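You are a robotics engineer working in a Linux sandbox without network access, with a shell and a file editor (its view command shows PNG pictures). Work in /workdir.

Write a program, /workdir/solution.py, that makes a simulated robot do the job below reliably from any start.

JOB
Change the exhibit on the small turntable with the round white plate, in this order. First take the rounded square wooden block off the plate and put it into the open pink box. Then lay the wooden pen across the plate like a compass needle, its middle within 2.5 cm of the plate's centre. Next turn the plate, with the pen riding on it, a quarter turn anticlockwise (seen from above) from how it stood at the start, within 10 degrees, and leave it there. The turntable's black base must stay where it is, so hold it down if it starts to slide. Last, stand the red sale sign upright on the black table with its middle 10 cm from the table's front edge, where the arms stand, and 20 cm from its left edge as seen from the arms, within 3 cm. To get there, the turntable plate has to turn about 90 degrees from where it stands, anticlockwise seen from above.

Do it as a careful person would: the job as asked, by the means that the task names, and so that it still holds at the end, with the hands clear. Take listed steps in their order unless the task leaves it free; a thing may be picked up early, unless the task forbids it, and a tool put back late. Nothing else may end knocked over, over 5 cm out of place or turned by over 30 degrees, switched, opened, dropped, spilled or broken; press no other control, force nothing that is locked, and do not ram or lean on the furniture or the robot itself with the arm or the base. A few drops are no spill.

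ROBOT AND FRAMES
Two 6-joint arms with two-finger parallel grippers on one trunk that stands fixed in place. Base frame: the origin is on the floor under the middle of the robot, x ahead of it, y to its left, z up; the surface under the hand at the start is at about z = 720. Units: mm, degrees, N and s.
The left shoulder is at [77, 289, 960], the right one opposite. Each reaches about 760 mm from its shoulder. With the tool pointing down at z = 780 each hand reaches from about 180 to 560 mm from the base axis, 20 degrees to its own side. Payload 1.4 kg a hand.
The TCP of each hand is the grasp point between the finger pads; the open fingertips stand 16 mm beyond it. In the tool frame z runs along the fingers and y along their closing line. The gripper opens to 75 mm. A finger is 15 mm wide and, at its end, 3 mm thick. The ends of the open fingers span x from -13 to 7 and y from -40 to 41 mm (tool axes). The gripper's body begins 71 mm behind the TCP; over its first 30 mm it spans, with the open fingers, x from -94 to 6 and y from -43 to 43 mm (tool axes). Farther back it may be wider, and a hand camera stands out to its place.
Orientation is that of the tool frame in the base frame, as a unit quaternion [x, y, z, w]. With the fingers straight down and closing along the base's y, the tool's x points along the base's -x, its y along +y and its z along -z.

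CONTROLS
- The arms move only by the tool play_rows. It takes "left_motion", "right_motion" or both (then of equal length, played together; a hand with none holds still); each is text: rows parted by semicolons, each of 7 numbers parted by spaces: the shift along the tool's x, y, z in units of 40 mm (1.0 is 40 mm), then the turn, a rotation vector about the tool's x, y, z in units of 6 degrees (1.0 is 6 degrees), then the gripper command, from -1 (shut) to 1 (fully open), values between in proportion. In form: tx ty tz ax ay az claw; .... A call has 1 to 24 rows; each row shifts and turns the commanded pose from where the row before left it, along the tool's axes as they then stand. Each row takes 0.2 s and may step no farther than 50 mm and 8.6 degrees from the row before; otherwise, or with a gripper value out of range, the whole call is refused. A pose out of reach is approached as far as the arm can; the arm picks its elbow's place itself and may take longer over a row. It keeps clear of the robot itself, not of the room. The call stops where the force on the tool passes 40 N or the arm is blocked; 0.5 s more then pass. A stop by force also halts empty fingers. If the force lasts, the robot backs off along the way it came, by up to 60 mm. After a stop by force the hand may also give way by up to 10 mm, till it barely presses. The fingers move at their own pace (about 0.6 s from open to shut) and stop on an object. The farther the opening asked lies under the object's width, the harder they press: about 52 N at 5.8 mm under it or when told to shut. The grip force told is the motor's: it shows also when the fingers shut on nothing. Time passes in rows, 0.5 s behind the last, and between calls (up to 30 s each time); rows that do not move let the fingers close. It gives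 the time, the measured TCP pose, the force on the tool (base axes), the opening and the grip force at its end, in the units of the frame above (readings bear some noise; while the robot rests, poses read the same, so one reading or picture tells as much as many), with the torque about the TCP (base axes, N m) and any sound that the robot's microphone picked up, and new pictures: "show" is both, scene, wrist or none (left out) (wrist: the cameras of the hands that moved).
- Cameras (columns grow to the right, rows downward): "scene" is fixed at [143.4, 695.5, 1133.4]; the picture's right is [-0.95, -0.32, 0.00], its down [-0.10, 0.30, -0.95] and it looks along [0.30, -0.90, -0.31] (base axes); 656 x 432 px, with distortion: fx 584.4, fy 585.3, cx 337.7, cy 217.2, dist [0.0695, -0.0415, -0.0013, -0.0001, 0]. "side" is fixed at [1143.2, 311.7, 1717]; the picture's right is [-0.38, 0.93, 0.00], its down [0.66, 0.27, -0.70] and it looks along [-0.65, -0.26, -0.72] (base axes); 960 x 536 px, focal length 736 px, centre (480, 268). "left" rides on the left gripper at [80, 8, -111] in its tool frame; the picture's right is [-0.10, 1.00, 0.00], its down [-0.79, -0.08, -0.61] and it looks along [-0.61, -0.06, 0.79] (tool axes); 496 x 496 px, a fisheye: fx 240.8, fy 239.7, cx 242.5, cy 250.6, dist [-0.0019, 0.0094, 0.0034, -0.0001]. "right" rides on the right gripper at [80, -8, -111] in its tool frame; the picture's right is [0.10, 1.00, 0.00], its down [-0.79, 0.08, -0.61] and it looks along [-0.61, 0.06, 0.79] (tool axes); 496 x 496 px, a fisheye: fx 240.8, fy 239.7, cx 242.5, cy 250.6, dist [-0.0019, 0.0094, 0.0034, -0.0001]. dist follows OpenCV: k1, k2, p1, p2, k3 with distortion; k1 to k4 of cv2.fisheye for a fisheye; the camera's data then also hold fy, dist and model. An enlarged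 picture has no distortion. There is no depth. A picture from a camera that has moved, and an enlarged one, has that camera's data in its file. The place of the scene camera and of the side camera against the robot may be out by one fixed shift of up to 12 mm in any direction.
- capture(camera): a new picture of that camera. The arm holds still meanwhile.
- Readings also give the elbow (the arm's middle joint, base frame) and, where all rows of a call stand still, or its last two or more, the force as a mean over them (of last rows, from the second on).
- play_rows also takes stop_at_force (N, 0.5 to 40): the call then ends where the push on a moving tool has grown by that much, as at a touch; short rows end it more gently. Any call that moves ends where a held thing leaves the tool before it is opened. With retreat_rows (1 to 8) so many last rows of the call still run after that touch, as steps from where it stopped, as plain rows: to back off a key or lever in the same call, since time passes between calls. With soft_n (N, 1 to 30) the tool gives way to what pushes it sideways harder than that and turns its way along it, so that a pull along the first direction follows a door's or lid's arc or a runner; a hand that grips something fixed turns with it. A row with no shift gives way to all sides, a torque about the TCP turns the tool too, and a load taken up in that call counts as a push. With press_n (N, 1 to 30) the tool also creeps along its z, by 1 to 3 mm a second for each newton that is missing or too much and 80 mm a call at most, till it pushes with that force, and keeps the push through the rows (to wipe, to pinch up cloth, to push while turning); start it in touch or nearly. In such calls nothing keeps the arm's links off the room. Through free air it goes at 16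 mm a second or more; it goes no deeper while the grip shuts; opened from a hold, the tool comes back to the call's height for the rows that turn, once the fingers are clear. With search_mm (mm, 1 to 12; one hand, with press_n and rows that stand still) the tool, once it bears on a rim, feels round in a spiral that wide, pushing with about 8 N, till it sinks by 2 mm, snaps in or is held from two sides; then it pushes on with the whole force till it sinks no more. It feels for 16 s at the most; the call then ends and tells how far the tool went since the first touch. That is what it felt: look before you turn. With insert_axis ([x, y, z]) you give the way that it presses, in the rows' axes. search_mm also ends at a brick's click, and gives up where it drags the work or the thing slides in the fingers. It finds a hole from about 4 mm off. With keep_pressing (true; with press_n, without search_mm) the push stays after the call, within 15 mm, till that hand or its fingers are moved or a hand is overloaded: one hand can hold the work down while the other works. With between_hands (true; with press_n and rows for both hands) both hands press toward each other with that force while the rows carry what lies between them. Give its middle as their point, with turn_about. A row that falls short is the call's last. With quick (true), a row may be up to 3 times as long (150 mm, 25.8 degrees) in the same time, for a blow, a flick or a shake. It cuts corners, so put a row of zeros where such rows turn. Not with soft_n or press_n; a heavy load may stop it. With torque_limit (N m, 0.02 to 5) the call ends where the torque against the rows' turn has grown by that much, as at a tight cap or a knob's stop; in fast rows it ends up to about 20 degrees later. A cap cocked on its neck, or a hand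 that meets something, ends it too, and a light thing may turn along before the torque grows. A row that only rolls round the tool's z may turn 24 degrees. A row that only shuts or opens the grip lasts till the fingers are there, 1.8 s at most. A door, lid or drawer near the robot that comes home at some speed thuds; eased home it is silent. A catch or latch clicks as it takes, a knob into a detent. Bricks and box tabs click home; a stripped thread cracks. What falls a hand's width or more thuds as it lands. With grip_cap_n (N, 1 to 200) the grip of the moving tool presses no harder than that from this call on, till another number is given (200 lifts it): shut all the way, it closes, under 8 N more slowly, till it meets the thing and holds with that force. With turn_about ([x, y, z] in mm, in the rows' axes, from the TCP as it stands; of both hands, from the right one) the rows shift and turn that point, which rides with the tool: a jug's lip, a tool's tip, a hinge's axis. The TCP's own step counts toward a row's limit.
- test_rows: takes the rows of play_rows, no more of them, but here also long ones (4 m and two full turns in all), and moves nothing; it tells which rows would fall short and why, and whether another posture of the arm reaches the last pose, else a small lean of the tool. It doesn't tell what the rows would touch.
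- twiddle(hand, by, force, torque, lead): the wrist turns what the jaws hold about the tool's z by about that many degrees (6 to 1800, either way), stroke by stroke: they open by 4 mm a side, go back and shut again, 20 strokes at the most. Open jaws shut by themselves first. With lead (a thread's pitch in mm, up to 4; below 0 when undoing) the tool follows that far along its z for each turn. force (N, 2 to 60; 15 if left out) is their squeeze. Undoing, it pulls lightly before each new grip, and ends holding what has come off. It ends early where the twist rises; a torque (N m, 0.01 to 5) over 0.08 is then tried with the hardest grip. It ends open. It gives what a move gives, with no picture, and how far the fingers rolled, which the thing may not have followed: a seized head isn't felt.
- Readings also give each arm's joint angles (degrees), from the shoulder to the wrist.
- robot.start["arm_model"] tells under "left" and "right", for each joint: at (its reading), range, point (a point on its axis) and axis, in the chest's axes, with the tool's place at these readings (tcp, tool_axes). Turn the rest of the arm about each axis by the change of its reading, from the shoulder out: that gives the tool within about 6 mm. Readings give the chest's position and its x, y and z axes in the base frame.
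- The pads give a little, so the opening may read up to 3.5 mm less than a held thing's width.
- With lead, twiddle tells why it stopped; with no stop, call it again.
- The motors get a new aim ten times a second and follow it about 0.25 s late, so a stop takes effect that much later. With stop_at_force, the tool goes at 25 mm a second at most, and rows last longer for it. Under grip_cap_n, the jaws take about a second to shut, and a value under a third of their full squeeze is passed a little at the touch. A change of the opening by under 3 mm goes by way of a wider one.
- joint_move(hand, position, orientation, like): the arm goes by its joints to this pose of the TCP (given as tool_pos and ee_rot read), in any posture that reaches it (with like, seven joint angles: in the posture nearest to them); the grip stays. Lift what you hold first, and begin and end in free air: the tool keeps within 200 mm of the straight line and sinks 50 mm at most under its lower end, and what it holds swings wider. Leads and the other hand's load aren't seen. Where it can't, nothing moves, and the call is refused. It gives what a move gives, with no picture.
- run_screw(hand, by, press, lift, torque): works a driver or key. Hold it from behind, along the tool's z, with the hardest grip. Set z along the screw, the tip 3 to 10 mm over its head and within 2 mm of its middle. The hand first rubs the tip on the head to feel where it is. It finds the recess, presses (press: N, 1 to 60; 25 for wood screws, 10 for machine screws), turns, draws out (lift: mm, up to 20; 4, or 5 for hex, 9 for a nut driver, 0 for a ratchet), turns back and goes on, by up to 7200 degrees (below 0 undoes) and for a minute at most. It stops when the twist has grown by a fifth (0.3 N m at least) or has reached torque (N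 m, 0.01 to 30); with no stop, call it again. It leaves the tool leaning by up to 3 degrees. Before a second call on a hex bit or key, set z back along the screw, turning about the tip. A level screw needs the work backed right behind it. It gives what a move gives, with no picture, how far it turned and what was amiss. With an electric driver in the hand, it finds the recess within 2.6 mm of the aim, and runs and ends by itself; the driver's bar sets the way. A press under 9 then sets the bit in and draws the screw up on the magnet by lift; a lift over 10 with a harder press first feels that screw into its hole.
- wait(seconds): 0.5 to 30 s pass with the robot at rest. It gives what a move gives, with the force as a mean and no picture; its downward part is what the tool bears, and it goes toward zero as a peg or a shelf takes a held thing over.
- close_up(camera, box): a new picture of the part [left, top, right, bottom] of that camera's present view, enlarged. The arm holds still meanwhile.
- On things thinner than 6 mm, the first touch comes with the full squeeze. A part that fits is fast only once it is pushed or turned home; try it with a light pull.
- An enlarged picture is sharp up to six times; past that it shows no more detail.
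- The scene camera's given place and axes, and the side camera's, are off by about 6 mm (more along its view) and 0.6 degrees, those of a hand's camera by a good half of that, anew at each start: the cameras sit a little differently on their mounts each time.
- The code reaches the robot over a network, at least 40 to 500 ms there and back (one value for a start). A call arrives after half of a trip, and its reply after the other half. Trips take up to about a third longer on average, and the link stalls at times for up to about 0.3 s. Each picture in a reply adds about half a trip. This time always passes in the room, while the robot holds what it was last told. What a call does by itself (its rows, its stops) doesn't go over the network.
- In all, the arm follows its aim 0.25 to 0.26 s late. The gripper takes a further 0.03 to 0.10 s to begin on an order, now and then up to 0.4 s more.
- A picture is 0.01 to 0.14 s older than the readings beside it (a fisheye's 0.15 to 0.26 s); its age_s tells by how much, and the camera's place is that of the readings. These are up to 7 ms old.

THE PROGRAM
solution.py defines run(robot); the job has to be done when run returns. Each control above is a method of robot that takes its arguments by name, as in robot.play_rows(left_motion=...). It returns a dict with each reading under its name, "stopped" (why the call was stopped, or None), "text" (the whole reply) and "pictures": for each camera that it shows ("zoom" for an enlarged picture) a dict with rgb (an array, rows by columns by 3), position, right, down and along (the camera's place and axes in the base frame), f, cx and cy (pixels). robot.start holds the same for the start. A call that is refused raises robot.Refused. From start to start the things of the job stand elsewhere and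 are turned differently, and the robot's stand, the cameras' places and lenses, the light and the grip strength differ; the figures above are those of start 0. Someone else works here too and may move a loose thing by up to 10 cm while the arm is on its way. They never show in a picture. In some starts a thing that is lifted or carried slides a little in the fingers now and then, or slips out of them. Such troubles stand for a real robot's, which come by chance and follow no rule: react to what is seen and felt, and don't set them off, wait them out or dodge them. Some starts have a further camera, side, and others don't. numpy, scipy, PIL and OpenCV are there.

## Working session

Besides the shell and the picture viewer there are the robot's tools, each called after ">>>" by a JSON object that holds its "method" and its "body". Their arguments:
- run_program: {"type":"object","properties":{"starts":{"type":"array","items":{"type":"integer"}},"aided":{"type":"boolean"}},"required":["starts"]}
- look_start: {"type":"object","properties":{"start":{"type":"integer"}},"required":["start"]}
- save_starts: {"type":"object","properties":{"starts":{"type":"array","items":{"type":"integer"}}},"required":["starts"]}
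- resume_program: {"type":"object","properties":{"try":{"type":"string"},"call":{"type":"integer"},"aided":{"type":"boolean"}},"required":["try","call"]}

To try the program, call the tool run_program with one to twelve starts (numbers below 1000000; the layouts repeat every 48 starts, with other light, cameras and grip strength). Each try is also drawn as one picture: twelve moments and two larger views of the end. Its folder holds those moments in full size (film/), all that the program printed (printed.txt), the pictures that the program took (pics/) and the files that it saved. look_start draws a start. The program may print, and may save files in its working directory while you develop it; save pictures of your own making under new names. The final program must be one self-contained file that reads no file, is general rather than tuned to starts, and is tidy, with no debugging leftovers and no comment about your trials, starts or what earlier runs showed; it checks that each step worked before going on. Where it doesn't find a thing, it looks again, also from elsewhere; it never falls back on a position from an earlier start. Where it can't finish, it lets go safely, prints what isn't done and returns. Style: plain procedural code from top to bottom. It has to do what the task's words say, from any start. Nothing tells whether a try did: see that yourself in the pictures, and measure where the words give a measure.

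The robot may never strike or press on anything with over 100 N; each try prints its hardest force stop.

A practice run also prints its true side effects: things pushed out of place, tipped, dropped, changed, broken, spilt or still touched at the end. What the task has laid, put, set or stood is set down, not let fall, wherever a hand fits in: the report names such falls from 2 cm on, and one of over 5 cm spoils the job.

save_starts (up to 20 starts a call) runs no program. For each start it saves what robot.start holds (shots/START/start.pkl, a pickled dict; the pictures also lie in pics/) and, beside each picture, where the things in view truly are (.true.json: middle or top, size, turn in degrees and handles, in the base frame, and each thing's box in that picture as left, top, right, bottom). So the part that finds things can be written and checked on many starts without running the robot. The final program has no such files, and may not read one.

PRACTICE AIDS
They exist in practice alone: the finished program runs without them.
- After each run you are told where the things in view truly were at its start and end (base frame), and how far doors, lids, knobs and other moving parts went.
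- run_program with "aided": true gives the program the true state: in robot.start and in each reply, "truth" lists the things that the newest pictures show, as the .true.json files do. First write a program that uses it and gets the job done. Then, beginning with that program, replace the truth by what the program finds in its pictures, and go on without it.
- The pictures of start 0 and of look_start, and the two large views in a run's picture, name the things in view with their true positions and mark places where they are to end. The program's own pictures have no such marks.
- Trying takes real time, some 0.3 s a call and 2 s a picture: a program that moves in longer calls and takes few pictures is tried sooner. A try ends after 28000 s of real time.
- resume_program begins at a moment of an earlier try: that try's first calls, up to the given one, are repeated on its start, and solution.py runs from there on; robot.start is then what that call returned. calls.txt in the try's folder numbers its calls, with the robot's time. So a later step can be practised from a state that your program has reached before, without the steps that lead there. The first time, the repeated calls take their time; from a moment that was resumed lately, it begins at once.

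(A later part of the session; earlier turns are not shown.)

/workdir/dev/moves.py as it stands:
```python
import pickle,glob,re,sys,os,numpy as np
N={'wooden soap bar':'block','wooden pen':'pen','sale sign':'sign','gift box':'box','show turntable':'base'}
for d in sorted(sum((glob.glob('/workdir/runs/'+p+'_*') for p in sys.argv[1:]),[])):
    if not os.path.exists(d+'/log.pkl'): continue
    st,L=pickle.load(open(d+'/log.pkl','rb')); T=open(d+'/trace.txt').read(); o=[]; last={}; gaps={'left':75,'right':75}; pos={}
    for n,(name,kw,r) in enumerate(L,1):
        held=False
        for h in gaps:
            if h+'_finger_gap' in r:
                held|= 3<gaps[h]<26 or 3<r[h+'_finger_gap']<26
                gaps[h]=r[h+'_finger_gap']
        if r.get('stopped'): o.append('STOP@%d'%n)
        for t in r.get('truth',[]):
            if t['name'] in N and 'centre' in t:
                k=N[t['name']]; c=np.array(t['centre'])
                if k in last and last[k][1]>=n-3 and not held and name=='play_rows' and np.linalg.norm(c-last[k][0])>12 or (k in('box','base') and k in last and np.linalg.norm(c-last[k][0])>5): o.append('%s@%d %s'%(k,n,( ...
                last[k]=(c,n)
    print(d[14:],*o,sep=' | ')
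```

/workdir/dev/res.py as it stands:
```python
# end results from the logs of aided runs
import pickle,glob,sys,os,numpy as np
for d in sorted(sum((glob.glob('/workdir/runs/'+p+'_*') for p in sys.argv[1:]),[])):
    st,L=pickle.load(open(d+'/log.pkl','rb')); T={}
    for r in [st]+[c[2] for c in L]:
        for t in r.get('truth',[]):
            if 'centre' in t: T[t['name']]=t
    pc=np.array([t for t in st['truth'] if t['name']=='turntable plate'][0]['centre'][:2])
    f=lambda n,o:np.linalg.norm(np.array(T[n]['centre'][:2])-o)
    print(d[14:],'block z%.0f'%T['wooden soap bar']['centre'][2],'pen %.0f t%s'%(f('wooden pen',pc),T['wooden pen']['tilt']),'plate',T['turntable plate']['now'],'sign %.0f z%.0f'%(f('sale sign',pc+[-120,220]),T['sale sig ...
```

```bash
cd /workdir && sed -n 55,100p runs/020_start100/trace.txt | cut -c1-220; cat runs/020_start100/printed.txt | head; sed -n 1,5p dev/tr.sh
```

```text
32-32 r box_the_block>transfer>set_down>lower>move 1 [ 287 -315  766] y-73 p37 err [-0.4 -0.1  0.2] 0.6 gap 5.9 F [-1 -1  1]
34-34 r box_the_block>transfer>set_down>move 1 [ 286 -315  772] y-72 p37 err [2.3 0.8 0.8] 0.2 gap 35.9 F [ 0  0 -3]
35-35 r box_the_block>transfer>set_down>move 1 [ 287 -309  851] y-72 p37 err [-0.3 -1.   0.4] 0.5 gap 35.9 F [ 0  0 -2]
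36 LOOK box_the_block>locate
    plate q0.00 NOT FOUND  TRUE [430.0, 0.0, 758.0] yaw None tilt None 0.4
    box q0.90 at [ 289.6 -321.4  720. ] yaw 149 tilt 0  TRUE [289.0, -322.0, 746.0] yaw -33.0 tilt 0 
    block q0.92 at [ 290.  -323.6  724. ] yaw 107 tilt 0  TRUE [289.0, -322.0, 743.0] yaw 106.0 tilt 0 
    level [-0.7  0.7  0.8]
37-37 r lay_the_pen>transfer>find>take_over>park>travel>move 1 [ 320 -310  980] y0 p15 err [-0.2 -0.4 -0.4] 0.4 gap 35.9 F [-2  1 -2]
38 LOOK lay_the_pen>transfer>find>locate
    plate q0.99 at [420.6  -2.4 762. ] yaw 0 tilt 0  TRUE [430.0, 0.0, 758.0] yaw None tilt None 0.4
    pen q0.98 at [395.8 118.4 720. ] yaw -2 tilt 0  TRUE [397.0, 124.0, 741.0] yaw 0.0 tilt 0 
    level [ 3.  -0.9  1. ]
39-40 l lay_the_pen>transfer>pick_up>advance>move 13 [381 119 833] y-2 p30 err [-1.8  2.2 -1.8] 0.5 gap 74.9 F [ 1 -1  1]
41 LOOK lay_the_pen>transfer>pick_up
    plate q0.99 at [430.  -10.5 762. ] yaw 0 tilt 0  TRUE [430.0, 0.0, 758.0] yaw None tilt None 0.4
    pen q0.96 at [403.  113.6 720. ] yaw -2 tilt 0  TRUE [397.0, 124.0, 741.0] yaw 0.0 tilt 0 
    level [ 0.7 -0.1  1. ]
42-43 l lay_the_pen>transfer>pick_up>move 1 [402 114 787] y-2 p25 err [-0.6  1.4 -0.8] 0.2 gap 25.0 F [-2  2  2]
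44-44 l lay_the_pen>transfer>pick_up>move 1 [402 114 762] y-2 p25 err [-1.6 -0.2  0.1] 0.5 gap 25.0 F [ 0 -1  1]
46-47 l lay_the_pen>transfer>pick_up>move 1 [401 113 801] y-1 p25 err [ 1.3 -0.4  1.1] 0.5 gap 0.0 F [ 3 -2 -2]
## setback: the pen slipped out of the fingers
49-49 l clear_hands>let_go>move 1 [397 113 882] y-1 p25 err [-0.6  0.7  0.3] 0.3 gap 30.0 F [ 0  1 -2]
50-50 l clear_hands>park>travel>move 1 [320 310 980] y0 p15 err [-1.5  0.4 -0.9] 0.5 gap 30.0 F [ 0  0 -2]
51 LOOK lay_the_pen>transfer>find>locate
    plate q0.99 at [421.   -2.5 762. ] yaw 0 tilt 0  TRUE [430.0, 0.0, 758.0] yaw None tilt None 0.4
    pen q0.97 at [403.7 113.  720. ] yaw -1 tilt 0  TRUE [404.0, 119.0, 741.0] yaw 1.0 tilt 0 
    level [ 3.  -0.9  1. ]
53-54 l lay_the_pen>transfer>pick_up>advance>move 14 [406 113 837] y-1 p5 err [-0.  -0.1 -2.4] 0.2 gap 74.9 F [ 4 -1 -1]
55 LOOK lay_the_pen>transfer>pick_up
    plate q0.99 at [426.8  -8.6 762. ] yaw 0 tilt 0  TRUE [430.0, 0.0, 758.0] yaw None tilt None 0.4
    pen q0.98 at [407.1 110.3 720. ] yaw -1 tilt 0  TRUE [404.0, 119.0, 741.0] yaw 1.0 tilt 0 
    level [4.  0.6 1.1]
56-56 l lay_the_pen>transfer>pick_up>advance>move 3 [396 111 834] y-1 p25 err [-1.6  0.3  0.6] 0.5 gap 74.9 F [ 3 -1 -1]
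57 LOOK lay_the_pen>transfer>pick_up
    plate q0.99 at [430.1 -10.2 762. ] yaw 0 tilt 0  TRUE [430.0, 0.0, 758.0] yaw None tilt None 0.4
    pen q0.96 at [411.4 108.7 720. ] yaw -1 tilt 0  TRUE [404.0, 119.0, 741.0] yaw 1.0 tilt 0 
    level [1.5 0.  1.1]
58-59 l lay_the_pen>transfer>pick_up>move 1 [410 109 787] y-1 p25 err [-2.2  0.1 -0.9] 0.2 gap 25.0 F [-1  1  1]
60-60 l lay_the_pen>transfer>pick_up>move 1 [410 109 762] y-1 p25 err [ 0.8  0.4 -0.1] 0.3 gap 25.0 F [0 0 2]
62-63 l lay_the_pen>transfer>pick_up>move 1 [411 109 801] y-1 p25 err [-0.4 -1.6  0.9] 0.1 gap 5.9 F [ 3 -1 -3]
64 LOOK lay_the_pen>transfer>carry
    held q0.93/0.93 [409.8 104.  760.9] yaw -1 tilt 0 change [-1.2 -3.1 -0.  -0.   0.  -0. ] TRUE ([404.0, 114.0, 780.0], 1.0, 0)
    plate q0.99 at [430.1 -10.8 762. ] yaw 0 tilt 0  TRUE [430.0, 0.0, 758.0] yaw None tilt None 0.4
    level [1.2 0.1 1.3]
65-66 l lay_the_pen>transfer>carry>advance>move 15 [433  -9 833] y-50 p25 err [ 0.5  2.6 -2.1] 0.1 gap 5.9 F [ 1 -1  1]
setback: the pen slipped out of the fingers
setback: the sign isn't at its place
no print match
done
calls 162 pictures 39 cpu 25
#!/bin/sh
# dev/tr.sh RUN FROM_PATTERN TO_PATTERN
f=$(ls -d /workdir/runs/*$1 | tail -1)/trace.txt
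awk -v a="$2" -v b="$3" '$0~a{f=1} f&&b!=""&&$0~b{exit} f' $f | sed -E 's/box_the_block>|lay_the_pen>|stand_the_sign>|turn_the_plate>|transfer>|>move//g; s/TRUE \[[^]]*\] yaw None tilt None/T/; s/ +/ /g; s/\.0([],])/\1/g; s/ yaw -?0 tilt 0 T / T /' | awk '/LOOK/{printf "%s%s L", (n++?"\n":""), $1; k=1; next} /^ (plate|block|pen|sign|box|table|held|level)/{printf ";%s", $0; next} {printf "\n%s", $0}' | grep -v '^$' | cut -c1-330; echo
```

>>> {"method": "run_program", "body": {"starts": [101,102,103,104,105,106,107,108,109,110,111,112], "aided": true}}

```text
start 101: the program ran to its end; ended at 228 s after 146 calls; force stops 0; side effects: none; picture: runs/021_start101/film.png
truly, at the start (base frame, mm): wooden soap bar middle [430.0, -60.0, 782.0], turned -90.0 degrees; gift box top [345.0, -305.0, 724.0], turned 115.0 degrees; wooden pen middle [371.0, 240.0, 741.0], turned 0.0 degrees; show turntable top top [430.0, -50.0, 762.0], turned -90.0 degrees; turntable plate middle [430.0, -50.0, 758.0], turned to 0.0 degrees (shut 0.0, open 360.0); sale sign middle [662.0, 78.0, 805.0], turned -90.0 degrees; display table front strip top [355.0, -300.0, 720.0], turned -90.0 degrees; show turntable middle [411.0, -50.0, 736.0], turned -90.0 degrees; turntable key middle [318.0, -50.0, 745.0], slid to -0.0 (shut 0.0, open 3.0); gift box middle [345.0, -305.0, 746.0], turned 115.0 degrees; near case latch middle [683.0, -324.0, 888.0], turned to 176.0 degrees (shut 0.0, open 176.0)
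truly, at the end (base frame, mm): wooden soap bar middle [339.0, -307.0, 743.0], turned -179.0 degrees; gift box top [345.0, -305.0, 724.0], turned 115.0 degrees; wooden pen middle [428.0, -52.0, 783.0], turned 44.0 degrees; show turntable top top [430.0, -50.0, 762.0], turned -1.0 degrees; turntable plate middle [430.0, -50.0, 758.0], turned to 89.5 degrees (shut 0.0, open 360.0); sale sign middle [310.0, 163.0, 805.0], turned -89.0 degrees; display table front strip top [355.0, -300.0, 720.0], turned -90.0 degrees; show turntable middle [411.0, -50.0, 736.0], turned -90.0 degrees; gift box middle [345.0, -305.0, 746.0], turned 115.0 degrees; turntable key middle [318.0, -50.0, 745.0], slid to -0.0 (shut 0.0, open 3.0); near case latch middle [683.0, -324.0, 888.0], turned to 176.0 degrees (shut 0.0, open 176.0); near stay arm middle [538.0, -694.0, 982.0], turned to -0.0 degrees (shut -4.0, open 175.0)
truly, parts that move: turntable plate turns from 0 (shut) to 360 (open) degrees: 0 at the start, -4.6 to 89.5 on the way, 89.5 at the end; turntable key slides from 0 (shut) to 3 (open) mm: -0 at the start, -0 to -0 on the way, -0 at the end; near case latch turns from 0 (shut) to 176 (open) degrees: 176 at the start, 176 to 176 on the way, 176 at the end; near stay arm turns from -4 (shut) to 175 (open) degrees: -0 at the start, -0 to -0 on the way, -0 at the end
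setback: the sign isn't at its place
done
calls 146 pictures 36 cpu 21

start 102: the program ran to its end; ended at 186 s after 133 calls; force stops 0; side effects: none; picture: runs/021_start102/film.png
truly, at the start (base frame, mm): wooden soap bar middle [430.0, -60.0, 782.0], turned -90.0 degrees; gift box top [360.0, -344.0, 724.0], turned 148.0 degrees; wooden pen middle [330.0, 190.0, 741.0], turned 0.0 degrees; show turntable top top [430.0, -50.0, 762.0], turned -90.0 degrees; turntable plate middle [430.0, -50.0, 758.0], turned to 0.0 degrees (shut 0.0, open 360.0); sale sign middle [529.0, 103.0, 805.0], turned -90.0 degrees; display table front strip top [355.0, -300.0, 720.0], turned -90.0 degrees; show turntable middle [411.0, -50.0, 736.0], turned -90.0 degrees; turntable key middle [318.0, -50.0, 745.0], slid to -0.0 (shut 0.0, open 3.0); gift box middle [360.0, -344.0, 746.0], turned 148.0 degrees; near case latch middle [683.0, -324.0, 888.0], turned to 176.0 degrees (shut 0.0, open 176.0)
truly, at the end (base frame, mm): wooden soap bar middle [359.0, -345.0, 743.0], turned 176.0 degrees; gift box top [360.0, -344.0, 724.0], turned 148.0 degrees; wooden pen middle [442.0, -43.0, 770.0], turned -63.0 degrees; show turntable top top [430.0, -50.0, 762.0], turned 0.0 degrees; turntable plate middle [430.0, -50.0, 758.0], turned to 90.3 degrees (shut 0.0, open 360.0); sale sign middle [311.0, 171.0, 805.0], turned -90.0 degrees; display table front strip top [355.0, -300.0, 720.0], turned -90.0 degrees; show turntable middle [411.0, -50.0, 736.0], turned -90.0 degrees; gift box middle [360.0, -344.0, 746.0], turned 148.0 degrees; turntable key middle [318.0, -50.0, 745.0], slid to -0.0 (shut 0.0, open 3.0); near case latch middle [683.0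, -324.0, 888.0], turned to 176.0 degrees (shut 0.0, open 176.0); near stay arm middle [538.0, -694.0, 982.0], turned to -0.0 degrees (shut -4.0, open 175.0)
truly, parts that move: turntable plate turns from 0 (shut) to 360 (open) degrees: 0 at the start, -0.1 to 91 on the way, 90.3 at the end; turntable key slides from 0 (shut) to 3 (open) mm: -0 at the start, -0 to -0 on the way, -0 at the end; near case latch turns from 0 (shut) to 176 (open) degrees: 176 at the start, 176 to 176 on the way, 176 at the end; near stay arm turns from -4 (shut) to 175 (open) degrees: -0 at the start, -0 to -0 on the way, -0 at the end
done
calls 133 pictures 32 cpu 18

start 103: the program ran to its end; ended at 246 s after 135 calls; force stops 0; side effects: none; picture: runs/021_start103/film.png
truly, at the start (base frame, mm): wooden soap bar middle [430.0, -60.0, 782.0], turned -90.0 degrees; gift box top [288.0, -247.0, 724.0], turned 169.0 degrees; wooden pen middle [457.0, 219.0, 741.0], turned 0.0 degrees; show turntable top top [430.0, -50.0, 762.0], turned -90.0 degrees; turntable plate middle [430.0, -50.0, 758.0], turned to 0.0 degrees (shut 0.0, open 360.0); sale sign middle [559.0, 141.0, 805.0], turned -90.0 degrees; display table front strip top [355.0, -300.0, 720.0], turned -90.0 degrees; show turntable middle [411.0, -50.0, 736.0], turned -90.0 degrees; turntable key middle [318.0, -50.0, 745.0], slid to -0.0 (shut 0.0, open 3.0); gift box middle [288.0, -247.0, 746.0], turned 169.0 degrees; near case latch middle [683.0, -324.0, 888.0], turned to 176.0 degrees (shut 0.0, open 176.0)
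truly, at the end (base frame, mm): wooden soap bar middle [291.0, -250.0, 743.0], turned -111.0 degrees; gift box top [288.0, -247.0, 724.0], turned 169.0 degrees; wooden pen middle [427.0, -52.0, 783.0], turned 44.0 degrees; show turntable top top [430.0, -50.0, 762.0], turned -1.0 degrees; turntable plate middle [430.0, -50.0, 758.0], turned to 89.4 degrees (shut 0.0, open 360.0); sale sign middle [311.0, 172.0, 805.0], turned -90.0 degrees; display table front strip top [355.0, -300.0, 720.0], turned -90.0 degrees; show turntable middle [411.0, -50.0, 736.0], turned -90.0 degrees; gift box middle [288.0, -247.0, 746.0], turned 169.0 degrees; turntable key middle [318.0, -50.0, 745.0], slid to -0.0 (shut 0.0, open 3.0); near case latch middle [683.0, -324.0, 888.0], turned to 176.0 degrees (shut 0.0, open 176.0); near stay arm middle [538.0, -694.0, 982.0], turned to -0.0 degrees (shut -4.0, open 175.0)
truly, parts that move: turntable plate turns from 0 (shut) to 360 (open) degrees: 0 at the start, 0 to 89.4 on the way, 89.4 at the end; turntable key slides from 0 (shut) to 3 (open) mm: -0 at the start, -0 to -0 on the way, -0 at the end; near case latch turns from 0 (shut) to 176 (open) degrees: 176 at the start, 176 to 176 on the way, 176 at the end; near stay arm turns from -4 (shut) to 175 (open) degrees: -0 at the start, -0 to -0 on the way, -0 at the end
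done
calls 135 pictures 34 cpu 19

start 104: the program ran to its end; ended at 214 s after 131 calls; force stops 0; side effects: none; picture: runs/021_start104/film.png
truly, at the start (base frame, mm): wooden soap bar middle [480.0, -10.0, 782.0], turned -90.0 degrees; gift box top [431.0, -166.0, 724.0], turned -178.0 degrees; wooden pen middle [425.0, 148.0, 741.0], turned 0.0 degrees; show turntable top top [480.0, 0.0, 762.0], turned -90.0 degrees; turntable plate middle [480.0, 0.0, 758.0], turned to 0.0 degrees (shut 0.0, open 360.0); sale sign middle [748.0, 127.0, 805.0], turned -90.0 degrees; display table front strip top [405.0, -250.0, 720.0], turned -90.0 degrees; show turntable middle [461.0, 0.0, 736.0], turned -90.0 degrees; turntable key middle [368.0, 0.0, 745.0], slid to -0.0 (shut 0.0, open 3.0); gift box middle [431.0, -166.0, 746.0], turned -178.0 degrees
truly, at the end (base frame, mm): wooden soap bar middle [428.0, -169.0, 743.0], turned -170.0 degrees; gift box top [431.0, -166.0, 724.0], turned -178.0 degrees; wooden pen middle [480.0, 0.0, 783.0], turned 60.0 degrees; show turntable top top [480.0, 0.0, 762.0], turned -1.0 degrees; turntable plate middle [480.0, 0.0, 758.0], turned to 89.4 degrees (shut 0.0, open 360.0); sale sign middle [353.0, 215.0, 805.0], turned -72.0 degrees; display table front strip top [405.0, -250.0, 720.0], turned -90.0 degrees; show turntable middle [461.0, 0.0, 736.0], turned -90.0 degrees; gift box middle [431.0, -166.0, 746.0], turned -178.0 degrees; turntable key middle [368.0, 0.0, 745.0], slid to -0.0 (shut 0.0, open 3.0); near case latch middle [733.0, -274.0, 888.0], turned to 176.0 degrees (shut 0.0, open 176.0); near stay arm middle [588.0, -644.0, 982.0], turned to -0.0 degrees (shut -4.0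, open 175.0)
truly, parts that move: turntable plate turns from 0 (shut) to 360 (open) degrees: 0 at the start, -6.9 to 89.4 on the way, 89.4 at the end; turntable key slides from 0 (shut) to 3 (open) mm: -0 at the start, -0 to -0 on the way, -0 at the end; near case latch turns from 0 (shut) to 176 (open) degrees: 176 at the start, 176 to 176 on the way, 176 at the end; near stay arm turns from -4 (shut) to 175 (open) degrees: -0 at the start, -0 to -0 on the way, -0 at the end
done
calls 131 pictures 33 cpu 16

start 105: the program ran to its end; ended at 189 s after 121 calls; force stops 0; side effects: none; picture: runs/021_start105/film.png
truly, at the start (base frame, mm): wooden soap bar middle [430.0, 40.0, 782.0], turned -90.0 degrees; gift box top [303.0, -279.0, 724.0], turned -140.0 degrees; wooden pen middle [352.0, 179.0, 741.0], turned 0.0 degrees; show turntable top top [430.0, 50.0, 762.0], turned -90.0 degrees; turntable plate middle [430.0, 50.0, 758.0], turned to 0.0 degrees (shut 0.0, open 360.0); sale sign middle [714.0, 154.0, 805.0], turned -90.0 degrees; display table front strip top [355.0, -200.0, 720.0], turned -90.0 degrees; show turntable middle [411.0, 50.0, 736.0], turned -90.0 degrees; turntable key middle [318.0, 50.0, 745.0], slid to -0.0 (shut 0.0, open 3.0); gift box middle [303.0, -279.0, 746.0], turned -140.0 degrees
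truly, at the end (base frame, mm): wooden soap bar middle [303.0, -282.0, 743.0], turned -118.0 degrees; gift box top [303.0, -279.0, 724.0], turned -140.0 degrees; wooden pen middle [429.0, 48.0, 783.0], turned 52.0 degrees; show turntable top top [430.0, 50.0, 762.0], turned 1.0 degrees; turntable plate middle [430.0, 50.0, 758.0], turned to 90.8 degrees (shut 0.0, open 360.0); sale sign middle [301.0, 277.0, 805.0], turned -68.0 degrees; display table front strip top [355.0, -200.0, 720.0], turned -90.0 degrees; show turntable middle [411.0, 50.0, 736.0], turned -90.0 degrees; gift box middle [303.0, -279.0, 746.0], turned -140.0 degrees; turntable key middle [318.0, 50.0, 745.0], slid to -0.0 (shut 0.0, open 3.0); near stay arm middle [538.0, -594.0, 982.0], turned to -0.0 degrees (shut -4.0, open 175.0); near case latch middle [683.0, -224.0, 888.0], turned to 176.0 degrees (shut 0.0, open 176.0); wooden perfume bottle middle [656.0, -554.0, 928.0], turned 92.0 degrees; large wooden spanner middle [737.0, -418.0, 931.0], turned 1.0 degrees; perfume bottle cap middle [656.0, -591.0, 916.0], turned 90.0 degrees; wooden screwdriver middle [726.0, -345.0, 925.0], turned 180.0 degrees
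truly, parts that move: turntable plate turns from 0 (shut) to 360 (open) degrees: 0 at the start, -11.9 to 90.8 on the way, 90.8 at the end; turntable key slides from 0 (shut) to 3 (open) mm: -0 at the start, -0 to -0 on the way, -0 at the end; near case latch turns from 0 (shut) to 176 (open) degrees: 176 at the start, 176 to 176 on the way, 176 at the end; near stay arm turns from -4 (shut) to 175 (open) degrees: -0 at the start, -0 to -0 on the way, -0 at the end
done
calls 121 pictures 32 cpu 16

start 106: the program ran to its end; ended at 205 s after 141 calls; force stops 0; side effects: none; picture: runs/021_start106/film.png
truly, at the start (base frame, mm): wooden soap bar middle [430.0, -10.0, 782.0], turned -90.0 degrees; gift box top [363.0, -225.0, 724.0], turned 159.0 degrees; wooden pen middle [474.0, 145.0, 741.0], turned 0.0 degrees; show turntable top top [430.0, 0.0, 762.0], turned -90.0 degrees; turntable plate middle [430.0, 0.0, 758.0], turned to 0.0 degrees (shut 0.0, open 360.0); sale sign middle [719.0, 94.0, 805.0], turned -90.0 degrees; display table front strip top [355.0, -250.0, 720.0], turned -90.0 degrees; show turntable middle [411.0, 0.0, 736.0], turned -90.0 degrees; gift box middle [363.0, -225.0, 746.0], turned 159.0 degrees; turntable key middle [318.0, 0.0, 745.0], slid to -0.0 (shut 0.0, open 3.0); near case latch middle [683.0, -274.0, 888.0], turned to 176.0 degrees (shut 0.0, open 176.0)
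truly, at the end (base frame, mm): wooden soap bar middle [361.0, -226.0, 743.0], turned -177.0 degrees; gift box top [363.0, -225.0, 724.0], turned 159.0 degrees; wooden pen middle [426.0, 0.0, 783.0], turned 52.0 degrees; show turntable top top [430.0, 0.0, 762.0], turned 2.0 degrees; turntable plate middle [430.0, 0.0, 758.0], turned to 92.1 degrees (shut 0.0, open 360.0); sale sign middle [314.0, 207.0, 805.0], turned -74.0 degrees; display table front strip top [355.0, -250.0, 720.0], turned -90.0 degrees; show turntable middle [411.0, 0.0, 736.0], turned -90.0 degrees; gift box middle [363.0, -225.0, 746.0], turned 159.0 degrees; near case latch middle [683.0, -274.0, 888.0], turned to 176.0 degrees (shut 0.0, open 176.0); turntable key middle [318.0, 0.0, 745.0], slid to -0.0 (shut 0.0, open 3.0); near stay arm middle [538.0, -644.0, 982.0], turned to -0.0 degrees (shut -4.0, open 175.0); wooden perfume bottle middle [656.0, -604.0, 928.0], turned 92.0 degrees; large wooden spanner middle [737.0, -468.0, 931.0], turned 1.0 degrees
truly, parts that move: turntable plate turns from 0 (shut) to 360 (open) degrees: 0 at the start, -3.3 to 92.1 on the way, 92.1 at the end; turntable key slides from 0 (shut) to 3 (open) mm: -0 at the start, -0 to -0 on the way, -0 at the end; near case latch turns from 0 (shut) to 176 (open) degrees: 176 at the start, 176 to 176 on the way, 176 at the end; near stay arm turns from -4 (shut) to 175 (open) degrees: -0 at the start, -0 to -0 on the way, -0 at the end
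setback: the right arm was stopped: stopped in row 1 (right hand): the held thing left the tool; the commanded pose is now the measured one
done
calls 141 pictures 35 cpu 19

start 107: the program ran to its end; ended at 211 s after 136 calls; force stops 0; side effects: none; picture: runs/021_start107/film.png
truly, at the start (base frame, mm): wooden soap bar middle [430.0, -60.0, 782.0], turned -90.0 degrees; gift box top [442.0, -230.0, 724.0], turned -176.0 degrees; wooden pen middle [486.0, 221.0, 741.0], turned 0.0 degrees; show turntable top top [430.0, -50.0, 762.0], turned -90.0 degrees; turntable plate middle [430.0, -50.0, 758.0], turned to 0.0 degrees (shut 0.0, open 360.0); sale sign middle [670.0, 161.0, 805.0], turned -90.0 degrees; display table front strip top [355.0, -300.0, 720.0], turned -90.0 degrees; show turntable middle [411.0, -50.0, 736.0], turned -90.0 degrees; turntable key middle [318.0, -50.0, 745.0], slid to -0.0 (shut 0.0, open 3.0); near stay arm middle [538.0, -694.0, 982.0], turned to -0.0 degrees (shut -4.0, open 175.0); gift box middle [442.0, -230.0, 746.0], turned -176.0 degrees; wooden perfume bottle middle [656.0, -654.0, 928.0], turned 92.0 degrees
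truly, at the end (base frame, mm): wooden soap bar middle [441.0, -232.0, 743.0], turned -177.0 degrees; gift box top [442.0, -230.0, 724.0], turned -176.0 degrees; wooden pen middle [429.0, -52.0, 783.0], turned 44.0 degrees; show turntable top top [430.0, -50.0, 762.0], turned -3.0 degrees; turntable plate middle [430.0, -50.0, 758.0], turned to 87.3 degrees (shut 0.0, open 360.0); sale sign middle [314.0, 177.0, 805.0], turned -89.0 degrees; display table front strip top [355.0, -300.0, 720.0], turned -90.0 degrees; show turntable middle [411.0, -50.0, 736.0], turned -90.0 degrees; gift box middle [442.0, -230.0, 746.0], turned -176.0 degrees; turntable key middle [318.0, -50.0, 745.0], slid to -0.0 (shut 0.0, open 3.0); near case latch middle [683.0, -324.0, 888.0], turned to 176.0 degrees (shut 0.0, open 176.0); near stay arm middle [538.0, -694.0, 982.0], turned to -0.0 degrees (shut -4.0, open 175.0)
truly, parts that move: turntable plate turns from 0 (shut) to 360 (open) degrees: 0 at the start, -3.6 to 87.3 on the way, 87.3 at the end; turntable key slides from 0 (shut) to 3 (open) mm: -0 at the start, -0 to -0 on the way, -0 at the end; near stay arm turns from -4 (shut) to 175 (open) degrees: -0 at the start, -0 to -0 on the way, -0 at the end; near case latch turns from 0 (shut) to 176 (open) degrees: 176 at the start, 176 to 176 on the way, 176 at the end
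done
calls 136 pictures 35 cpu 17

start 108: the program ran to its end; ended at 178 s after 119 calls; force stops 0; side effects: none; picture: runs/021_start108/film.png
truly, at the start (base frame, mm): wooden soap bar middle [430.0, -60.0, 782.0], turned -90.0 degrees; gift box top [313.0, -284.0, 724.0], turned -88.0 degrees; wooden pen middle [333.0, 181.0, 741.0], turned 0.0 degrees; show turntable top top [430.0, -50.0, 762.0], turned -90.0 degrees; turntable plate middle [430.0, -50.0, 758.0], turned to 0.0 degrees (shut 0.0, open 360.0); sale sign middle [579.0, 38.0, 805.0], turned -90.0 degrees; display table front strip top [355.0, -300.0, 720.0], turned -90.0 degrees; show turntable middle [411.0, -50.0, 736.0], turned -90.0 degrees; turntable key middle [318.0, -50.0, 745.0], slid to -0.0 (shut 0.0, open 3.0); gift box middle [313.0, -284.0, 746.0], turned -88.0 degrees; near case latch middle [683.0, -324.0, 888.0], turned to 176.0 degrees (shut 0.0, open 176.0)
truly, at the end (base frame, mm): wooden soap bar middle [308.0, -285.0, 743.0], turned 178.0 degrees; gift box top [313.0, -284.0, 724.0], turned -88.0 degrees; wooden pen middle [431.0, -52.0, 783.0], turned 51.0 degrees; show turntable top top [430.0, -50.0, 762.0], turned -1.0 degrees; turntable plate middle [430.0, -50.0, 758.0], turned to 89.2 degrees (shut 0.0, open 360.0); sale sign middle [313.0, 178.0, 805.0], turned -90.0 degrees; display table front strip top [355.0, -300.0, 720.0], turned -90.0 degrees; show turntable middle [411.0, -50.0, 736.0], turned -90.0 degrees; gift box middle [313.0, -284.0, 746.0], turned -88.0 degrees; turntable key middle [318.0, -50.0, 745.0], slid to -0.0 (shut 0.0, open 3.0); near case latch middle [683.0, -324.0, 888.0], turned to 176.0 degrees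 (shut 0.0, open 176.0); near stay arm middle [538.0, -694.0, 982.0], turned to -0.0 degrees (shut -4.0, open 175.0)
truly, parts that move: turntable plate turns from 0 (shut) to 360 (open) degrees: 0 at the start, -5.5 to 89.2 on the way, 89.2 at the end; turntable key slides from 0 (shut) to 3 (open) mm: -0 at the start, -0 to -0 on the way, -0 at the end; near case latch turns from 0 (shut) to 176 (open) degrees: 176 at the start, 176 to 176 on the way, 176 at the end; near stay arm turns from -4 (shut) to 175 (open) degrees: -0 at the start, -0 to -0 on the way, -0 at the end
done
calls 119 pictures 32 cpu 16

start 109: the program ran to its end; ended at 215 s after 140 calls; force stops 0; side effects: none; picture: runs/021_start109/film.png
truly, at the start (base frame, mm): wooden soap bar middle [430.0, -110.0, 782.0], turned -90.0 degrees; gift box top [408.0, -314.0, 724.0], turned 78.0 degrees; wooden pen middle [349.0, 183.0, 741.0], turned 0.0 degrees; show turntable top top [430.0, -100.0, 762.0], turned -90.0 degrees; turntable plate middle [430.0, -100.0, 758.0], turned to 0.0 degrees (shut 0.0, open 360.0); sale sign middle [603.0, 53.0, 805.0], turned -90.0 degrees; display table front strip top [355.0, -350.0, 720.0], turned -90.0 degrees; show turntable middle [411.0, -100.0, 736.0], turned -90.0 degrees; turntable key middle [318.0, -100.0, 745.0], slid to -0.0 (shut 0.0, open 3.0); gift box middle [408.0, -314.0, 746.0], turned 78.0 degrees
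truly, at the end (base frame, mm): wooden soap bar middle [410.0, -315.0, 743.0], turned 180.0 degrees; gift box top [413.0, -314.0, 724.0], turned 78.0 degrees; wooden pen middle [430.0, -99.0, 783.0], turned 39.0 degrees; show turntable top top [430.0, -100.0, 762.0], turned 1.0 degrees; turntable plate middle [430.0, -100.0, 758.0], turned to 90.7 degrees (shut 0.0, open 360.0); sale sign middle [307.0, 125.0, 805.0], turned -89.0 degrees; display table front strip top [355.0, -350.0, 720.0], turned -90.0 degrees; show turntable middle [411.0, -100.0, 736.0], turned -90.0 degrees; gift box middle [413.0, -314.0, 746.0], turned 78.0 degrees; turntable key middle [318.0, -100.0, 745.0], slid to -0.0 (shut 0.0, open 3.0); near case latch middle [683.0, -374.0, 888.0], turned to 176.0 degrees (shut 0.0, open 176.0)
truly, parts that move: turntable plate turns from 0 (shut) to 360 (open) degrees: 0 at the start, -0.9 to 90.7 on the way, 90.7 at the end; turntable key slides from 0 (shut) to 3 (open) mm: -0 at the start, -0 to -0 on the way, -0 at the end; near case latch turns from 0 (shut) to 176 (open) degrees: 176 at the start, 176 to 176 on the way, 176 at the end
done
calls 140 pictures 33 cpu 18

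start 110: the program ran to its end; ended at 197 s after 126 calls; force stops 0; side effects: none; picture: runs/021_start110/film.png
truly, at the start (base frame, mm): wooden soap bar middle [430.0, -60.0, 782.0], turned -90.0 degrees; gift box top [413.0, -389.0, 724.0], turned -103.0 degrees; wooden pen middle [341.0, 133.0, 741.0], turned 0.0 degrees; show turntable top top [430.0, -50.0, 762.0], turned -90.0 degrees; turntable plate middle [430.0, -50.0, 758.0], turned to 0.0 degrees (shut 0.0, open 360.0); sale sign middle [668.0, 180.0, 805.0], turned -90.0 degrees; display table front strip top [355.0, -300.0, 720.0], turned -90.0 degrees; show turntable middle [411.0, -50.0, 736.0], turned -90.0 degrees; turntable key middle [318.0, -50.0, 745.0], slid to -0.0 (shut 0.0, open 3.0); gift box middle [413.0, -389.0, 746.0], turned -103.0 degrees; near stay arm middle [538.0, -694.0, 982.0], turned to -0.0 degrees (shut -4.0, open 175.0); wooden perfume bottle middle [657.0, -654.0, 928.0], turned 92.0 degrees
truly, at the end (base frame, mm): wooden soap bar middle [410.0, -389.0, 743.0], turned 172.0 degrees; gift box top [413.0, -389.0, 724.0], turned -103.0 degrees; wooden pen middle [428.0, -48.0, 783.0], turned 41.0 degrees; show turntable top top [430.0, -50.0, 762.0], turned -2.0 degrees; turntable plate middle [430.0, -50.0, 758.0], turned to 88.5 degrees (shut 0.0, open 360.0); sale sign middle [312.0, 160.0, 805.0], turned -90.0 degrees; display table front strip top [355.0, -300.0, 720.0], turned -90.0 degrees; show turntable middle [411.0, -50.0, 736.0], turned -90.0 degrees; gift box middle [413.0, -389.0, 746.0], turned -103.0 degrees; turntable key middle [318.0, -50.0, 745.0], slid to -0.0 (shut 0.0, open 3.0); near case latch middle [683.0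, -324.0, 888.0], turned to 176.0 degrees (shut 0.0, open 176.0); near stay arm middle [538.0, -694.0, 982.0], turned to -0.0 degrees (shut -4.0, open 175.0)
truly, parts that move: turntable plate turns from 0 (shut) to 360 (open) degrees: 0 at the start, -4.3 to 88.5 on the way, 88.5 at the end; turntable key slides from 0 (shut) to 3 (open) mm: -0 at the start, -0 to -0 on the way, -0 at the end; near stay arm turns from -4 (shut) to 175 (open) degrees: -0 at the start, -0 to -0 on the way, -0 at the end; near case latch turns from 0 (shut) to 176 (open) degrees: 176 at the start, 176 to 176 on the way, 176 at the end
done
calls 126 pictures 34 cpu 18

start 111: the program ran to its end; ended at 246 s after 158 calls; force stops 0; side effects: none; picture: runs/021_start111/film.png
truly, at the start (base frame, mm): wooden soap bar middle [430.0, -60.0, 782.0], turned -90.0 degrees; gift box top [348.0, -297.0, 724.0], turned -134.0 degrees; wooden pen middle [471.0, 125.0, 741.0], turned 0.0 degrees; show turntable top top [430.0, -50.0, 762.0], turned -90.0 degrees; turntable plate middle [430.0, -50.0, 758.0], turned to 0.0 degrees (shut 0.0, open 360.0); sale sign middle [704.0, -64.0, 805.0], turned -90.0 degrees; display table front strip top [355.0, -300.0, 720.0], turned -90.0 degrees; show turntable middle [411.0, -50.0, 736.0], turned -90.0 degrees; gift box middle [348.0, -297.0, 746.0], turned -134.0 degrees; turntable key middle [318.0, -50.0, 745.0], slid to -0.0 (shut 0.0, open 3.0); near case latch middle [683.0, -324.0, 888.0], turned to 176.0 degrees (shut 0.0, open 176.0)
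truly, at the end (base frame, mm): wooden soap bar middle [347.0, -298.0, 743.0], turned -178.0 degrees; gift box top [348.0, -297.0, 724.0], turned -134.0 degrees; wooden pen middle [427.0, -51.0, 783.0], turned 37.0 degrees; show turntable top top [430.0, -50.0, 762.0], turned -3.0 degrees; turntable plate middle [430.0, -50.0, 758.0], turned to 87.3 degrees (shut 0.0, open 360.0); sale sign middle [315.0, 171.0, 805.0], turned -91.0 degrees; display table front strip top [355.0, -300.0, 720.0], turned -90.0 degrees; show turntable middle [411.0, -50.0, 736.0], turned -90.0 degrees; gift box middle [348.0, -297.0, 746.0], turned -134.0 degrees; turntable key middle [318.0, -50.0, 745.0], slid to -0.0 (shut 0.0, open 3.0); near case latch middle [683.0, -324.0, 888.0], turned to 176.0 degrees (shut 0.0, open 176.0); near stay arm middle [538.0, -694.0, 982.0], turned to -0.0 degrees (shut -4.0, open 175.0)
truly, parts that move: turntable plate turns from 0 (shut) to 360 (open) degrees: 0 at the start, -4.1 to 87.3 on the way, 87.3 at the end; turntable key slides from 0 (shut) to 3 (open) mm: -0 at the start, -0 to -0 on the way, -0 at the end; near case latch turns from 0 (shut) to 176 (open) degrees: 176 at the start, 176 to 176 on the way, 176 at the end; near stay arm turns from -4 (shut) to 175 (open) degrees: -0 at the start, -0 to -0 on the way, -0 at the end; far case latch turns from 0 (shut) to 176 (open) degrees: 176 at the start, 176 to 176 on the way, 176 at the end
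setback: the sign isn't at its place
done
calls 158 pictures 38 cpu 22

start 112: the program ran to its end; ended at 218 s after 129 calls; force stops 0; side effects: none; picture: runs/021_start112/film.png
truly, at the start (base frame, mm): wooden soap bar middle [430.0, -60.0, 782.0], turned -90.0 degrees; gift box top [387.0, -414.0, 724.0], turned 83.0 degrees; wooden pen middle [487.0, 151.0, 741.0], turned 0.0 degrees; show turntable top top [430.0, -50.0, 762.0], turned -90.0 degrees; turntable plate middle [430.0, -50.0, 758.0], turned to 0.0 degrees (shut 0.0, open 360.0); sale sign middle [651.0, 28.0, 805.0], turned -90.0 degrees; display table front strip top [355.0, -300.0, 720.0], turned -90.0 degrees; show turntable middle [411.0, -50.0, 736.0], turned -90.0 degrees; turntable key middle [318.0, -50.0, 745.0], slid to -0.0 (shut 0.0, open 3.0); gift box middle [387.0, -414.0, 746.0], turned 83.0 degrees; near case latch middle [683.0, -324.0, 888.0], turned to 176.0 degrees (shut 0.0, open 176.0)
truly, at the end (base frame, mm): wooden soap bar middle [386.0, -415.0, 743.0], turned 169.0 degrees; gift box top [387.0, -414.0, 724.0], turned 83.0 degrees; wooden pen middle [428.0, -52.0, 783.0], turned 49.0 degrees; show turntable top top [430.0, -50.0, 762.0], turned 0.0 degrees; turntable plate middle [430.0, -50.0, 758.0], turned to 90.0 degrees (shut 0.0, open 360.0); sale sign middle [318.0, 170.0, 805.0], turned -91.0 degrees; display table front strip top [355.0, -300.0, 720.0], turned -90.0 degrees; show turntable middle [411.0, -50.0, 736.0], turned -90.0 degrees; gift box middle [387.0, -414.0, 746.0], turned 83.0 degrees; turntable key middle [318.0, -50.0, 745.0], slid to -0.0 (shut 0.0, open 3.0); near case latch middle [683.0, -324.0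, 888.0], turned to 176.0 degrees (shut 0.0, open 176.0); near stay arm middle [538.0, -694.0, 982.0], turned to -0.0 degrees (shut -4.0, open 175.0)
truly, parts that move: turntable plate turns from 0 (shut) to 360 (open) degrees: 0 at the start, -4.4 to 90 on the way, 90 at the end; turntable key slides from 0 (shut) to 3 (open) mm: -0 at the start, -0 to -0 on the way, -0 at the end; near case latch turns from 0 (shut) to 176 (open) degrees: 176 at the start, 176 to 176 on the way, 176 at the end; near stay arm turns from -4 (shut) to 175 (open) degrees: -0 at the start, -0 to -0 on the way, -0 at the end
done
calls 129 pictures 32 cpu 16
```

```bash
cd /workdir && python3 dev/res.py 021; python3 dev/score.py 021; python3 dev/moves.py '021'; dev/tr.sh 021_start102 'LOOK lay_the_pen' 'stand_the_sign' | cut -c1-260 | head -70
```

```text
021_start101 block z743 pen 3 t0 plate 89.5 sign 7 z805
021_start102 block z743 pen 14 t103 plate 90.3 sign 1 z805
021_start103 block z743 pen 4 t0 plate 89.4 sign 2 z805
021_start104 block z743 pen 0 t0 plate 89.4 sign 9 z805
021_start105 block z743 pen 2 t0 plate 90.8 sign 11 z805
021_start106 block z743 pen 4 t0 plate 92.1 sign 14 z805
021_start107 block z743 pen 2 t0 plate 87.3 sign 8 z805
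021_start108 block z743 pen 2 t0 plate 89.2 sign 9 z805
021_start109 block z743 pen 1 t0 plate 90.7 sign 6 z805
021_start110 block z743 pen 3 t0 plate 88.5 sign 10 z805
021_start111 block z743 pen 3 t0 plate 87.3 sign 5 z805
021_start112 block z743 pen 3 t0 plate 90.0 sign 8 z805
021_start101 | b4 p1 s1 s0 | no box@22 q0.05
021_start102 | b4 p1 s0 | no box@24 q0.00
021_start103 | b2 p2 s0 | no box@25 q0.00
021_start104 | b2 p0 s1 | no box@24 q0.00
021_start105 | b2 p0 s1 | no box@21 q0.02
021_start106 | b3 p0 s1 | no box@35 q0.06
021_start107 | b2 p1 s1 | no box@22 q0.03
021_start108 | b2 p0 s0 | no box@22 q0.02
021_start109 | b3 p0 s0 | no box@23 q0.01
021_start110 | b1 p0 s0 | no box@21 q0.00 | no sign@83 q0.41 | no sign@85 q0.00
021_start111 | b1 p1 s2 s0 | no box@23 q0.00
021_start112 | b2 p0 s1 | no box@23 q0.11
021_start101
021_start102 | pen@39 [ -5 -20  -1] | pen@40 [ -6 -36 -12] | pen@77 [ 5 18  0]
021_start103
021_start104 | block@14 [-14  42   0]
021_start105
021_start106 | STOP@22
021_start107
021_start108
021_start109
021_start110
021_start111
021_start112
38 L; plate q0.99 at [448.5 -40.8 762. ] T -0.1; pen q0.96 at [340.2 190.2 720. ] yaw 3 tilt 0 TRUE [330, 190, 741] yaw 0.0 tilt 0 ; level [2.1 0.2 0.6]
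39-40 l pick_up>advance 10 [335 190 836] y3 p15 err [-0.3 0.6 -1.6] 0.3 gap 75.0 F [ 0 -1 1]
41 L; plate q0.99 at [445.3 -46.6 762. ] T -0.1; pen q0.93 at [319.9 111.1 732.9] yaw -23 tilt 103 TRUE [319, 134, 728] yaw -26.0 tilt 103 ; level [2.8 1. 1. ]
42-43 l pick_up>advance 4 [293 135 813] y-23 p5 err [ 0.5 -0.2 0.7] 0.2 gap 75.0 F [-2 2 1]
44 L; plate q0.69 NOT FOUND T -0.1; pen q0.95 at [313.1 107.3 732.9] yaw -24 tilt 103 TRUE [319, 134, 728] yaw -26.0 tilt 103 ; level [2.9 0.3 0.7]
45-45 l pick_up 1 [290 130 763] y-24 p0 err [-0.6 -1.8 0.5] 0.2 gap 66.8 F [-2 2 2]
46-46 l pick_up 1 [290 130 738] y-24 p0 err [-0. 2.8 0.5] 0.6 gap 66.8 F [0 0 4]
48-49 l pick_up 1 [290 132 779] y-23 p0 err [-0.1 -0.7 -0.1] 0.3 gap 23.5 F [ 0 1 -4]
50 L; held q0.62/0.66 [313.5 107.7 772.7] yaw -23 tilt 103 change [-0.1 -0.2 1. 0. 0.2 0.1] TRUE ([320, 134, 767], -26, 103); plate q0.73 NOT FOUND T -0.1; level [2.9 0.3 0.7]
51-53 l carry>advance 19 [471 -30 811] y-152 p0 err [-0.7 0.6 -0.9] 0.6 gap 23.3 F [-6 5 -1]
54 L; held q0.63/0.67 [438.3 -31.4 804.3] yaw -152 tilt 103 change [-1.2 0.1 -0.5 0. -0.4 -0.1] TRUE ([453, -46, 794], -154, 105); plate q0.99 at [427.3 -53.1 762. ] T -0.1; level [-0.3 0.9 0.2]
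55-56 l set_down 1 [453 -38 795] y-154 p0 err [-0. 2.1 -1.9] 0.4 gap 23.3 F [ 0 -1 -2]
57-57 l set_down>lower 1 [453 -38 788] y-154 p0 err [ 0.4 -2.4 3.8] 0.6 gap 23.1 F [ 2 -2 -1]
58-58 l set_down>lower 1 [453 -38 787] y-154 p0 err [ 2. -0.2 2.2] 0.5 gap 23.1 F [-2 1 1]
59-59 l set_down>lower 1 [453 -38 784] y-154 p0 err [-0.6 -1.4 0.3] 0.3 gap 23.1 F [ 2 -2 2]
60-60 l set_down>lower 1 [453 -38 779] y-154 p0 err [1.6 0.1 4.7] 0.2 gap 23.1 F [-5 5 2]
62-62 l set_down 1 [456 -39 788] y-154 p1 err [-1.3 1.5 -1.4] 0.5 gap 53.2 F [ 0 0 -2]
63-63 l set_down 1 [455 -38 867] y-154 p1 err [ 3. -1.8 4.8] 0.9 gap 53.2 F [-4 3 -1]
64-65 l inspect_exhibit>read_plate>travel 2 [443 -49 894] y-42 p25 err [ 1. -0.7 -3.9] 0.3 gap 53.2 F [ 3 -3 -1]
66 L; plate q0.93 at [431. -58.3 762. ] T 8.0; pen q0.94 at [428.6 -54.1 774.9] yaw -143 tilt 103 TRUE [438, -61, 770] yaw -145.0 tilt 103 ; level [-3.9 2. -0.2]
 print 8.0
68-69 l inspect_exhibit>read_plate>travel 1 [443 -49 894] y-42 p25 err [-0. -0.3 3.4] 0.5 gap 53.2 F [-3 3 1]
70 L; plate q0.92 at [429.2 -59.7 762. ] T 8.0; pen q0.94 at [426.8 -55.5 774.9] yaw -143 tilt 103 TRUE [438, -61, 770] yaw -145.0 tilt 103 ; level [-2.7 1.9 -0.3]
 print 7.5
73-73 l push_plate_round>travel 1 [436 12 838] y-44 p20 err [-2.8 1.3 -5.1] 0.5 gap 0.0 F [ 6 -4 -1]
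74-75 l push_plate_round 1 [436 12 784] y-44 p20 err [-1.3 0.8 -2.8] 0.2 gap 0.0 F [ 5 -6 0]
76-76 l push_plate_round 1 [434 12 768] y-44 p20 err [ 5.7 -1.7 11.5] 1.4 gap 0.0 F [-1 0 4]
77-77 l push_plate_round 15 [359 -42 780] y-44 p20 err [ 0.2 -4.2 1.4] 0.8 gap 0.0 F [-1 3 3]
78-78 l push_plate_round 1 [359 -42 781] y-44 p20 err [ 1.7 -1.5 0.2] 0.4 gap 0.0 F [0 1 2]
79-79 l push_plate_round 1 [361 -44 858] y-44 p20 err [ -1.9 6.8 -12.3] 2.7 gap 0.0 F [ 0 -1 -2]
80-81 l inspect_exhibit>read_plate>travel 1 [443 -49 894] y-42 p25 err [0.3 0.1 1.2] 0.2 gap 0.0 F [-5 4 -2]
82 L; plate q0.94 at [430.7 -58. 762. ] T 85.3; pen q0.92 at [425.2 -61.7 774.9] yaw -65 tilt 103 TRUE [442, -44, 770] yaw -68.0 tilt 103 ; level [-2.6 2. -0.2]
 print 85.0
85-85 l push_plate_round>travel 1 [363 -33 838] y-44 p20 err [-1.5 -1. -2.2] 0.4 gap 0.0 F [ 5 -4 -2]
86-87 l push_plate_round 1 [363 -33 784] y-44 p20 err [-0.1 -0.4 0. ] 0.4 gap 0.0 F [-1 0 1]
88-88 l push_plate_round 1 [362 -34 771] y-44 p20 err [-0.5 -1.7 9.6] 0.3 gap 0.0 F [0 0 6]
89-89 l push_plate_round 1 [361 -40 781] y-44 p20 err [-0. -0.5 0.4] 0.5 gap 0.0 F [-4 4 5]
90-90 l push_plate_round 1 [361 -40 858] y-44 p20 err [ 0.1 1.5 -13. ] 0.8 gap 0.0 F [ 2 0 -3]
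91-92 l inspect_exhibit>read_plate>travel 1 [443 -49 894] y-42 p25 err [-0.4 -1.2 0. ] 0.5 gap 0.0 F [1 0 2]
93 L; plate q0.94 at [430.5 -58.2 762. ] T 90.3; pen q0.94 at [425.2 -62.5 774.9] yaw -60 tilt 103 TRUE [442, -43, 770] yaw -63.0 tilt 103 ; level [-2.7 2. -0.3]
 print 90.0
```

```bash
cd /workdir && cat runs/01[3-9]_*/printed.txt runs/02*_*/printed.txt | grep setback | sed -E 's/row [0-9]+/row N/' | sort | uniq -c | sort -rn; ls -d runs/01[3-9]_* runs/02* | wc -l; for f in $(grep -l "left the tool\|slipped" runs/01[3-9]_*/printed.txt runs/02*/printed.txt); do d=$(dirname $f); echo $d $(grep -B1 "left the tool\|slipped" $d/trace.txt | grep -v "^##" | grep -v '^--' | cut -c1-90); done; df -h /workdir | tail -1; du -sh runs
```

```text
     37 setback: the sign isn't at its place
     10 setback: the fingers missed the block
      6 setback: the fingers missed the pen
      5 setback: the sign doesn't stay in one place
      5 setback: the right arm has no clear way
      4 setback: the left arm was stopped: stopped in row N (left hand): the held thing left the tool; the commanded pose is now the measured one
      4 setback: the left arm was stopped: stopped in row N (left hand): the arm was blocked; the commanded pose is now the measured one
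      4 setback: neither arm has a clear way to the block
      3 setback: the right arm was stopped: stopped in row N (right hand): the held thing left the tool; the commanded pose is now the measured one
      1 setback: the pen slipped out of the fingers
      1 setback: the left arm has no clear way
      1 setback: the fingers missed the sign
106
runs/014_start17 89-89 l stand_the_sign>transfer>pick_up>move 1 [618 -76 856] y-75 p70 err [ 1.5 0.5 -3.7]
runs/014_start21 41-41 l lay_the_pen>transfer>pick_up>move 1 [516 248 802] y-2 p25 err [ 1.4 0.7 -1.3] 0.2 54-55 l lay_the_pen>transfer>pick_up>move 1 [520 249 801] y-3 p25 err [ 1.5 -0.7 -0.1] 0.3
runs/014_start23 43-43 l lay_the_pen>transfer>carry>advance>move 15 [474 -51 833] y-40 p25 err [ 5.2 194.7
runs/016_start0 23-23 r box_the_block>transfer>carry>advance>move 16 [ 346 -352 840] y-5 p20 err [23.4 97
runs/019_start86 24-24 r box_the_block>transfer>carry>advance>move 21 [ 289 -375 841] y-75 p41 err [148.9
runs/020_start100 46-47 l lay_the_pen>transfer>pick_up>move 1 [401 113 801] y-1 p25 err [ 1.3 -0.4 1.1] 0.5
runs/021_start106 21-22 r box_the_block>transfer>pick_up>move 1 [432 -2 839] y93 p20 err [-1.3 -0.5 -1.9] 0
/dev/vda        252G  7.4G   74G  10% /
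5.6G	runs
```

```bash
cd /workdir && grep -c "stay in one place\|blocked\|clear way" runs/01[3-9]_*/printed.txt runs/02*/printed.txt | grep -v ":0"; grep -h "not done" -l runs/01[3-9]_*/printed.txt runs/02*/printed.txt; python3 dev/res.py 014 | head -12;  python3 dev/res.py 016
```

```text
runs/014_start20/printed.txt:5
runs/016_start26/printed.txt:5
runs/016_start46/printed.txt:5
runs/017_start65/printed.txt:4
runs/014_start20/printed.txt
runs/016_start26/printed.txt
runs/016_start46/printed.txt
runs/017_start65/printed.txt
014_start13 block z743 pen 1 t0 plate 87.9 sign 12 z805
014_start14 block z743 pen 3 t0 plate 92.4 sign 10 z805
014_start15 block z743 pen 2 t0 plate 89.6 sign 15 z805
014_start16 block z743 pen 4 t0 plate 90.1 sign 12 z805
014_start17 block z743 pen 4 t0 plate 86.9 sign 12 z805
014_start18 block z743 pen 4 t0 plate 87.9 sign 9 z805
014_start19 block z743 pen 1 t0 plate 90.8 sign 6 z805
014_start20 block z743 pen 7 t0 plate 87.7 sign 232 z805
014_start21 block z743 pen 2 t0 plate 87.0 sign 6 z805
014_start22 block z743 pen 6 t0 plate 90.0 sign 8 z805
014_start23 block z743 pen 7 t103 plate 88.1 sign 7 z805
014_start24 block z743 pen 4 t0 plate 87.0 sign 14 z805
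016_start0 block z743 pen 1 t0 plate 90.4 sign 12 z805
016_start26 block z743 pen 4 t0 plate 89.0 sign 387 z805
016_start31 block z743 pen 4 t0 plate 90.2 sign 15 z805
016_start39 block z743 pen 0 t0 plate 87.5 sign 3 z805
016_start40 block z743 pen 5 t0 plate 88.2 sign 3 z805
016_start41 block z743 pen 1 t0 plate 90.3 sign 14 z805
016_start42 block z743 pen 12 t103 plate 87.4 sign 2 z805
016_start43 block z743 pen 2 t0 plate 87.0 sign 8 z805
016_start44 block z743 pen 1 t0 plate 91.5 sign 6 z805
016_start45 block z743 pen 3 t0 plate 87.5 sign 9 z805
016_start46 block z743 pen 1 t0 plate 88.9 sign 338 z805
016_start47 block z743 pen 4 t0 plate 87.2 sign 3 z805
```

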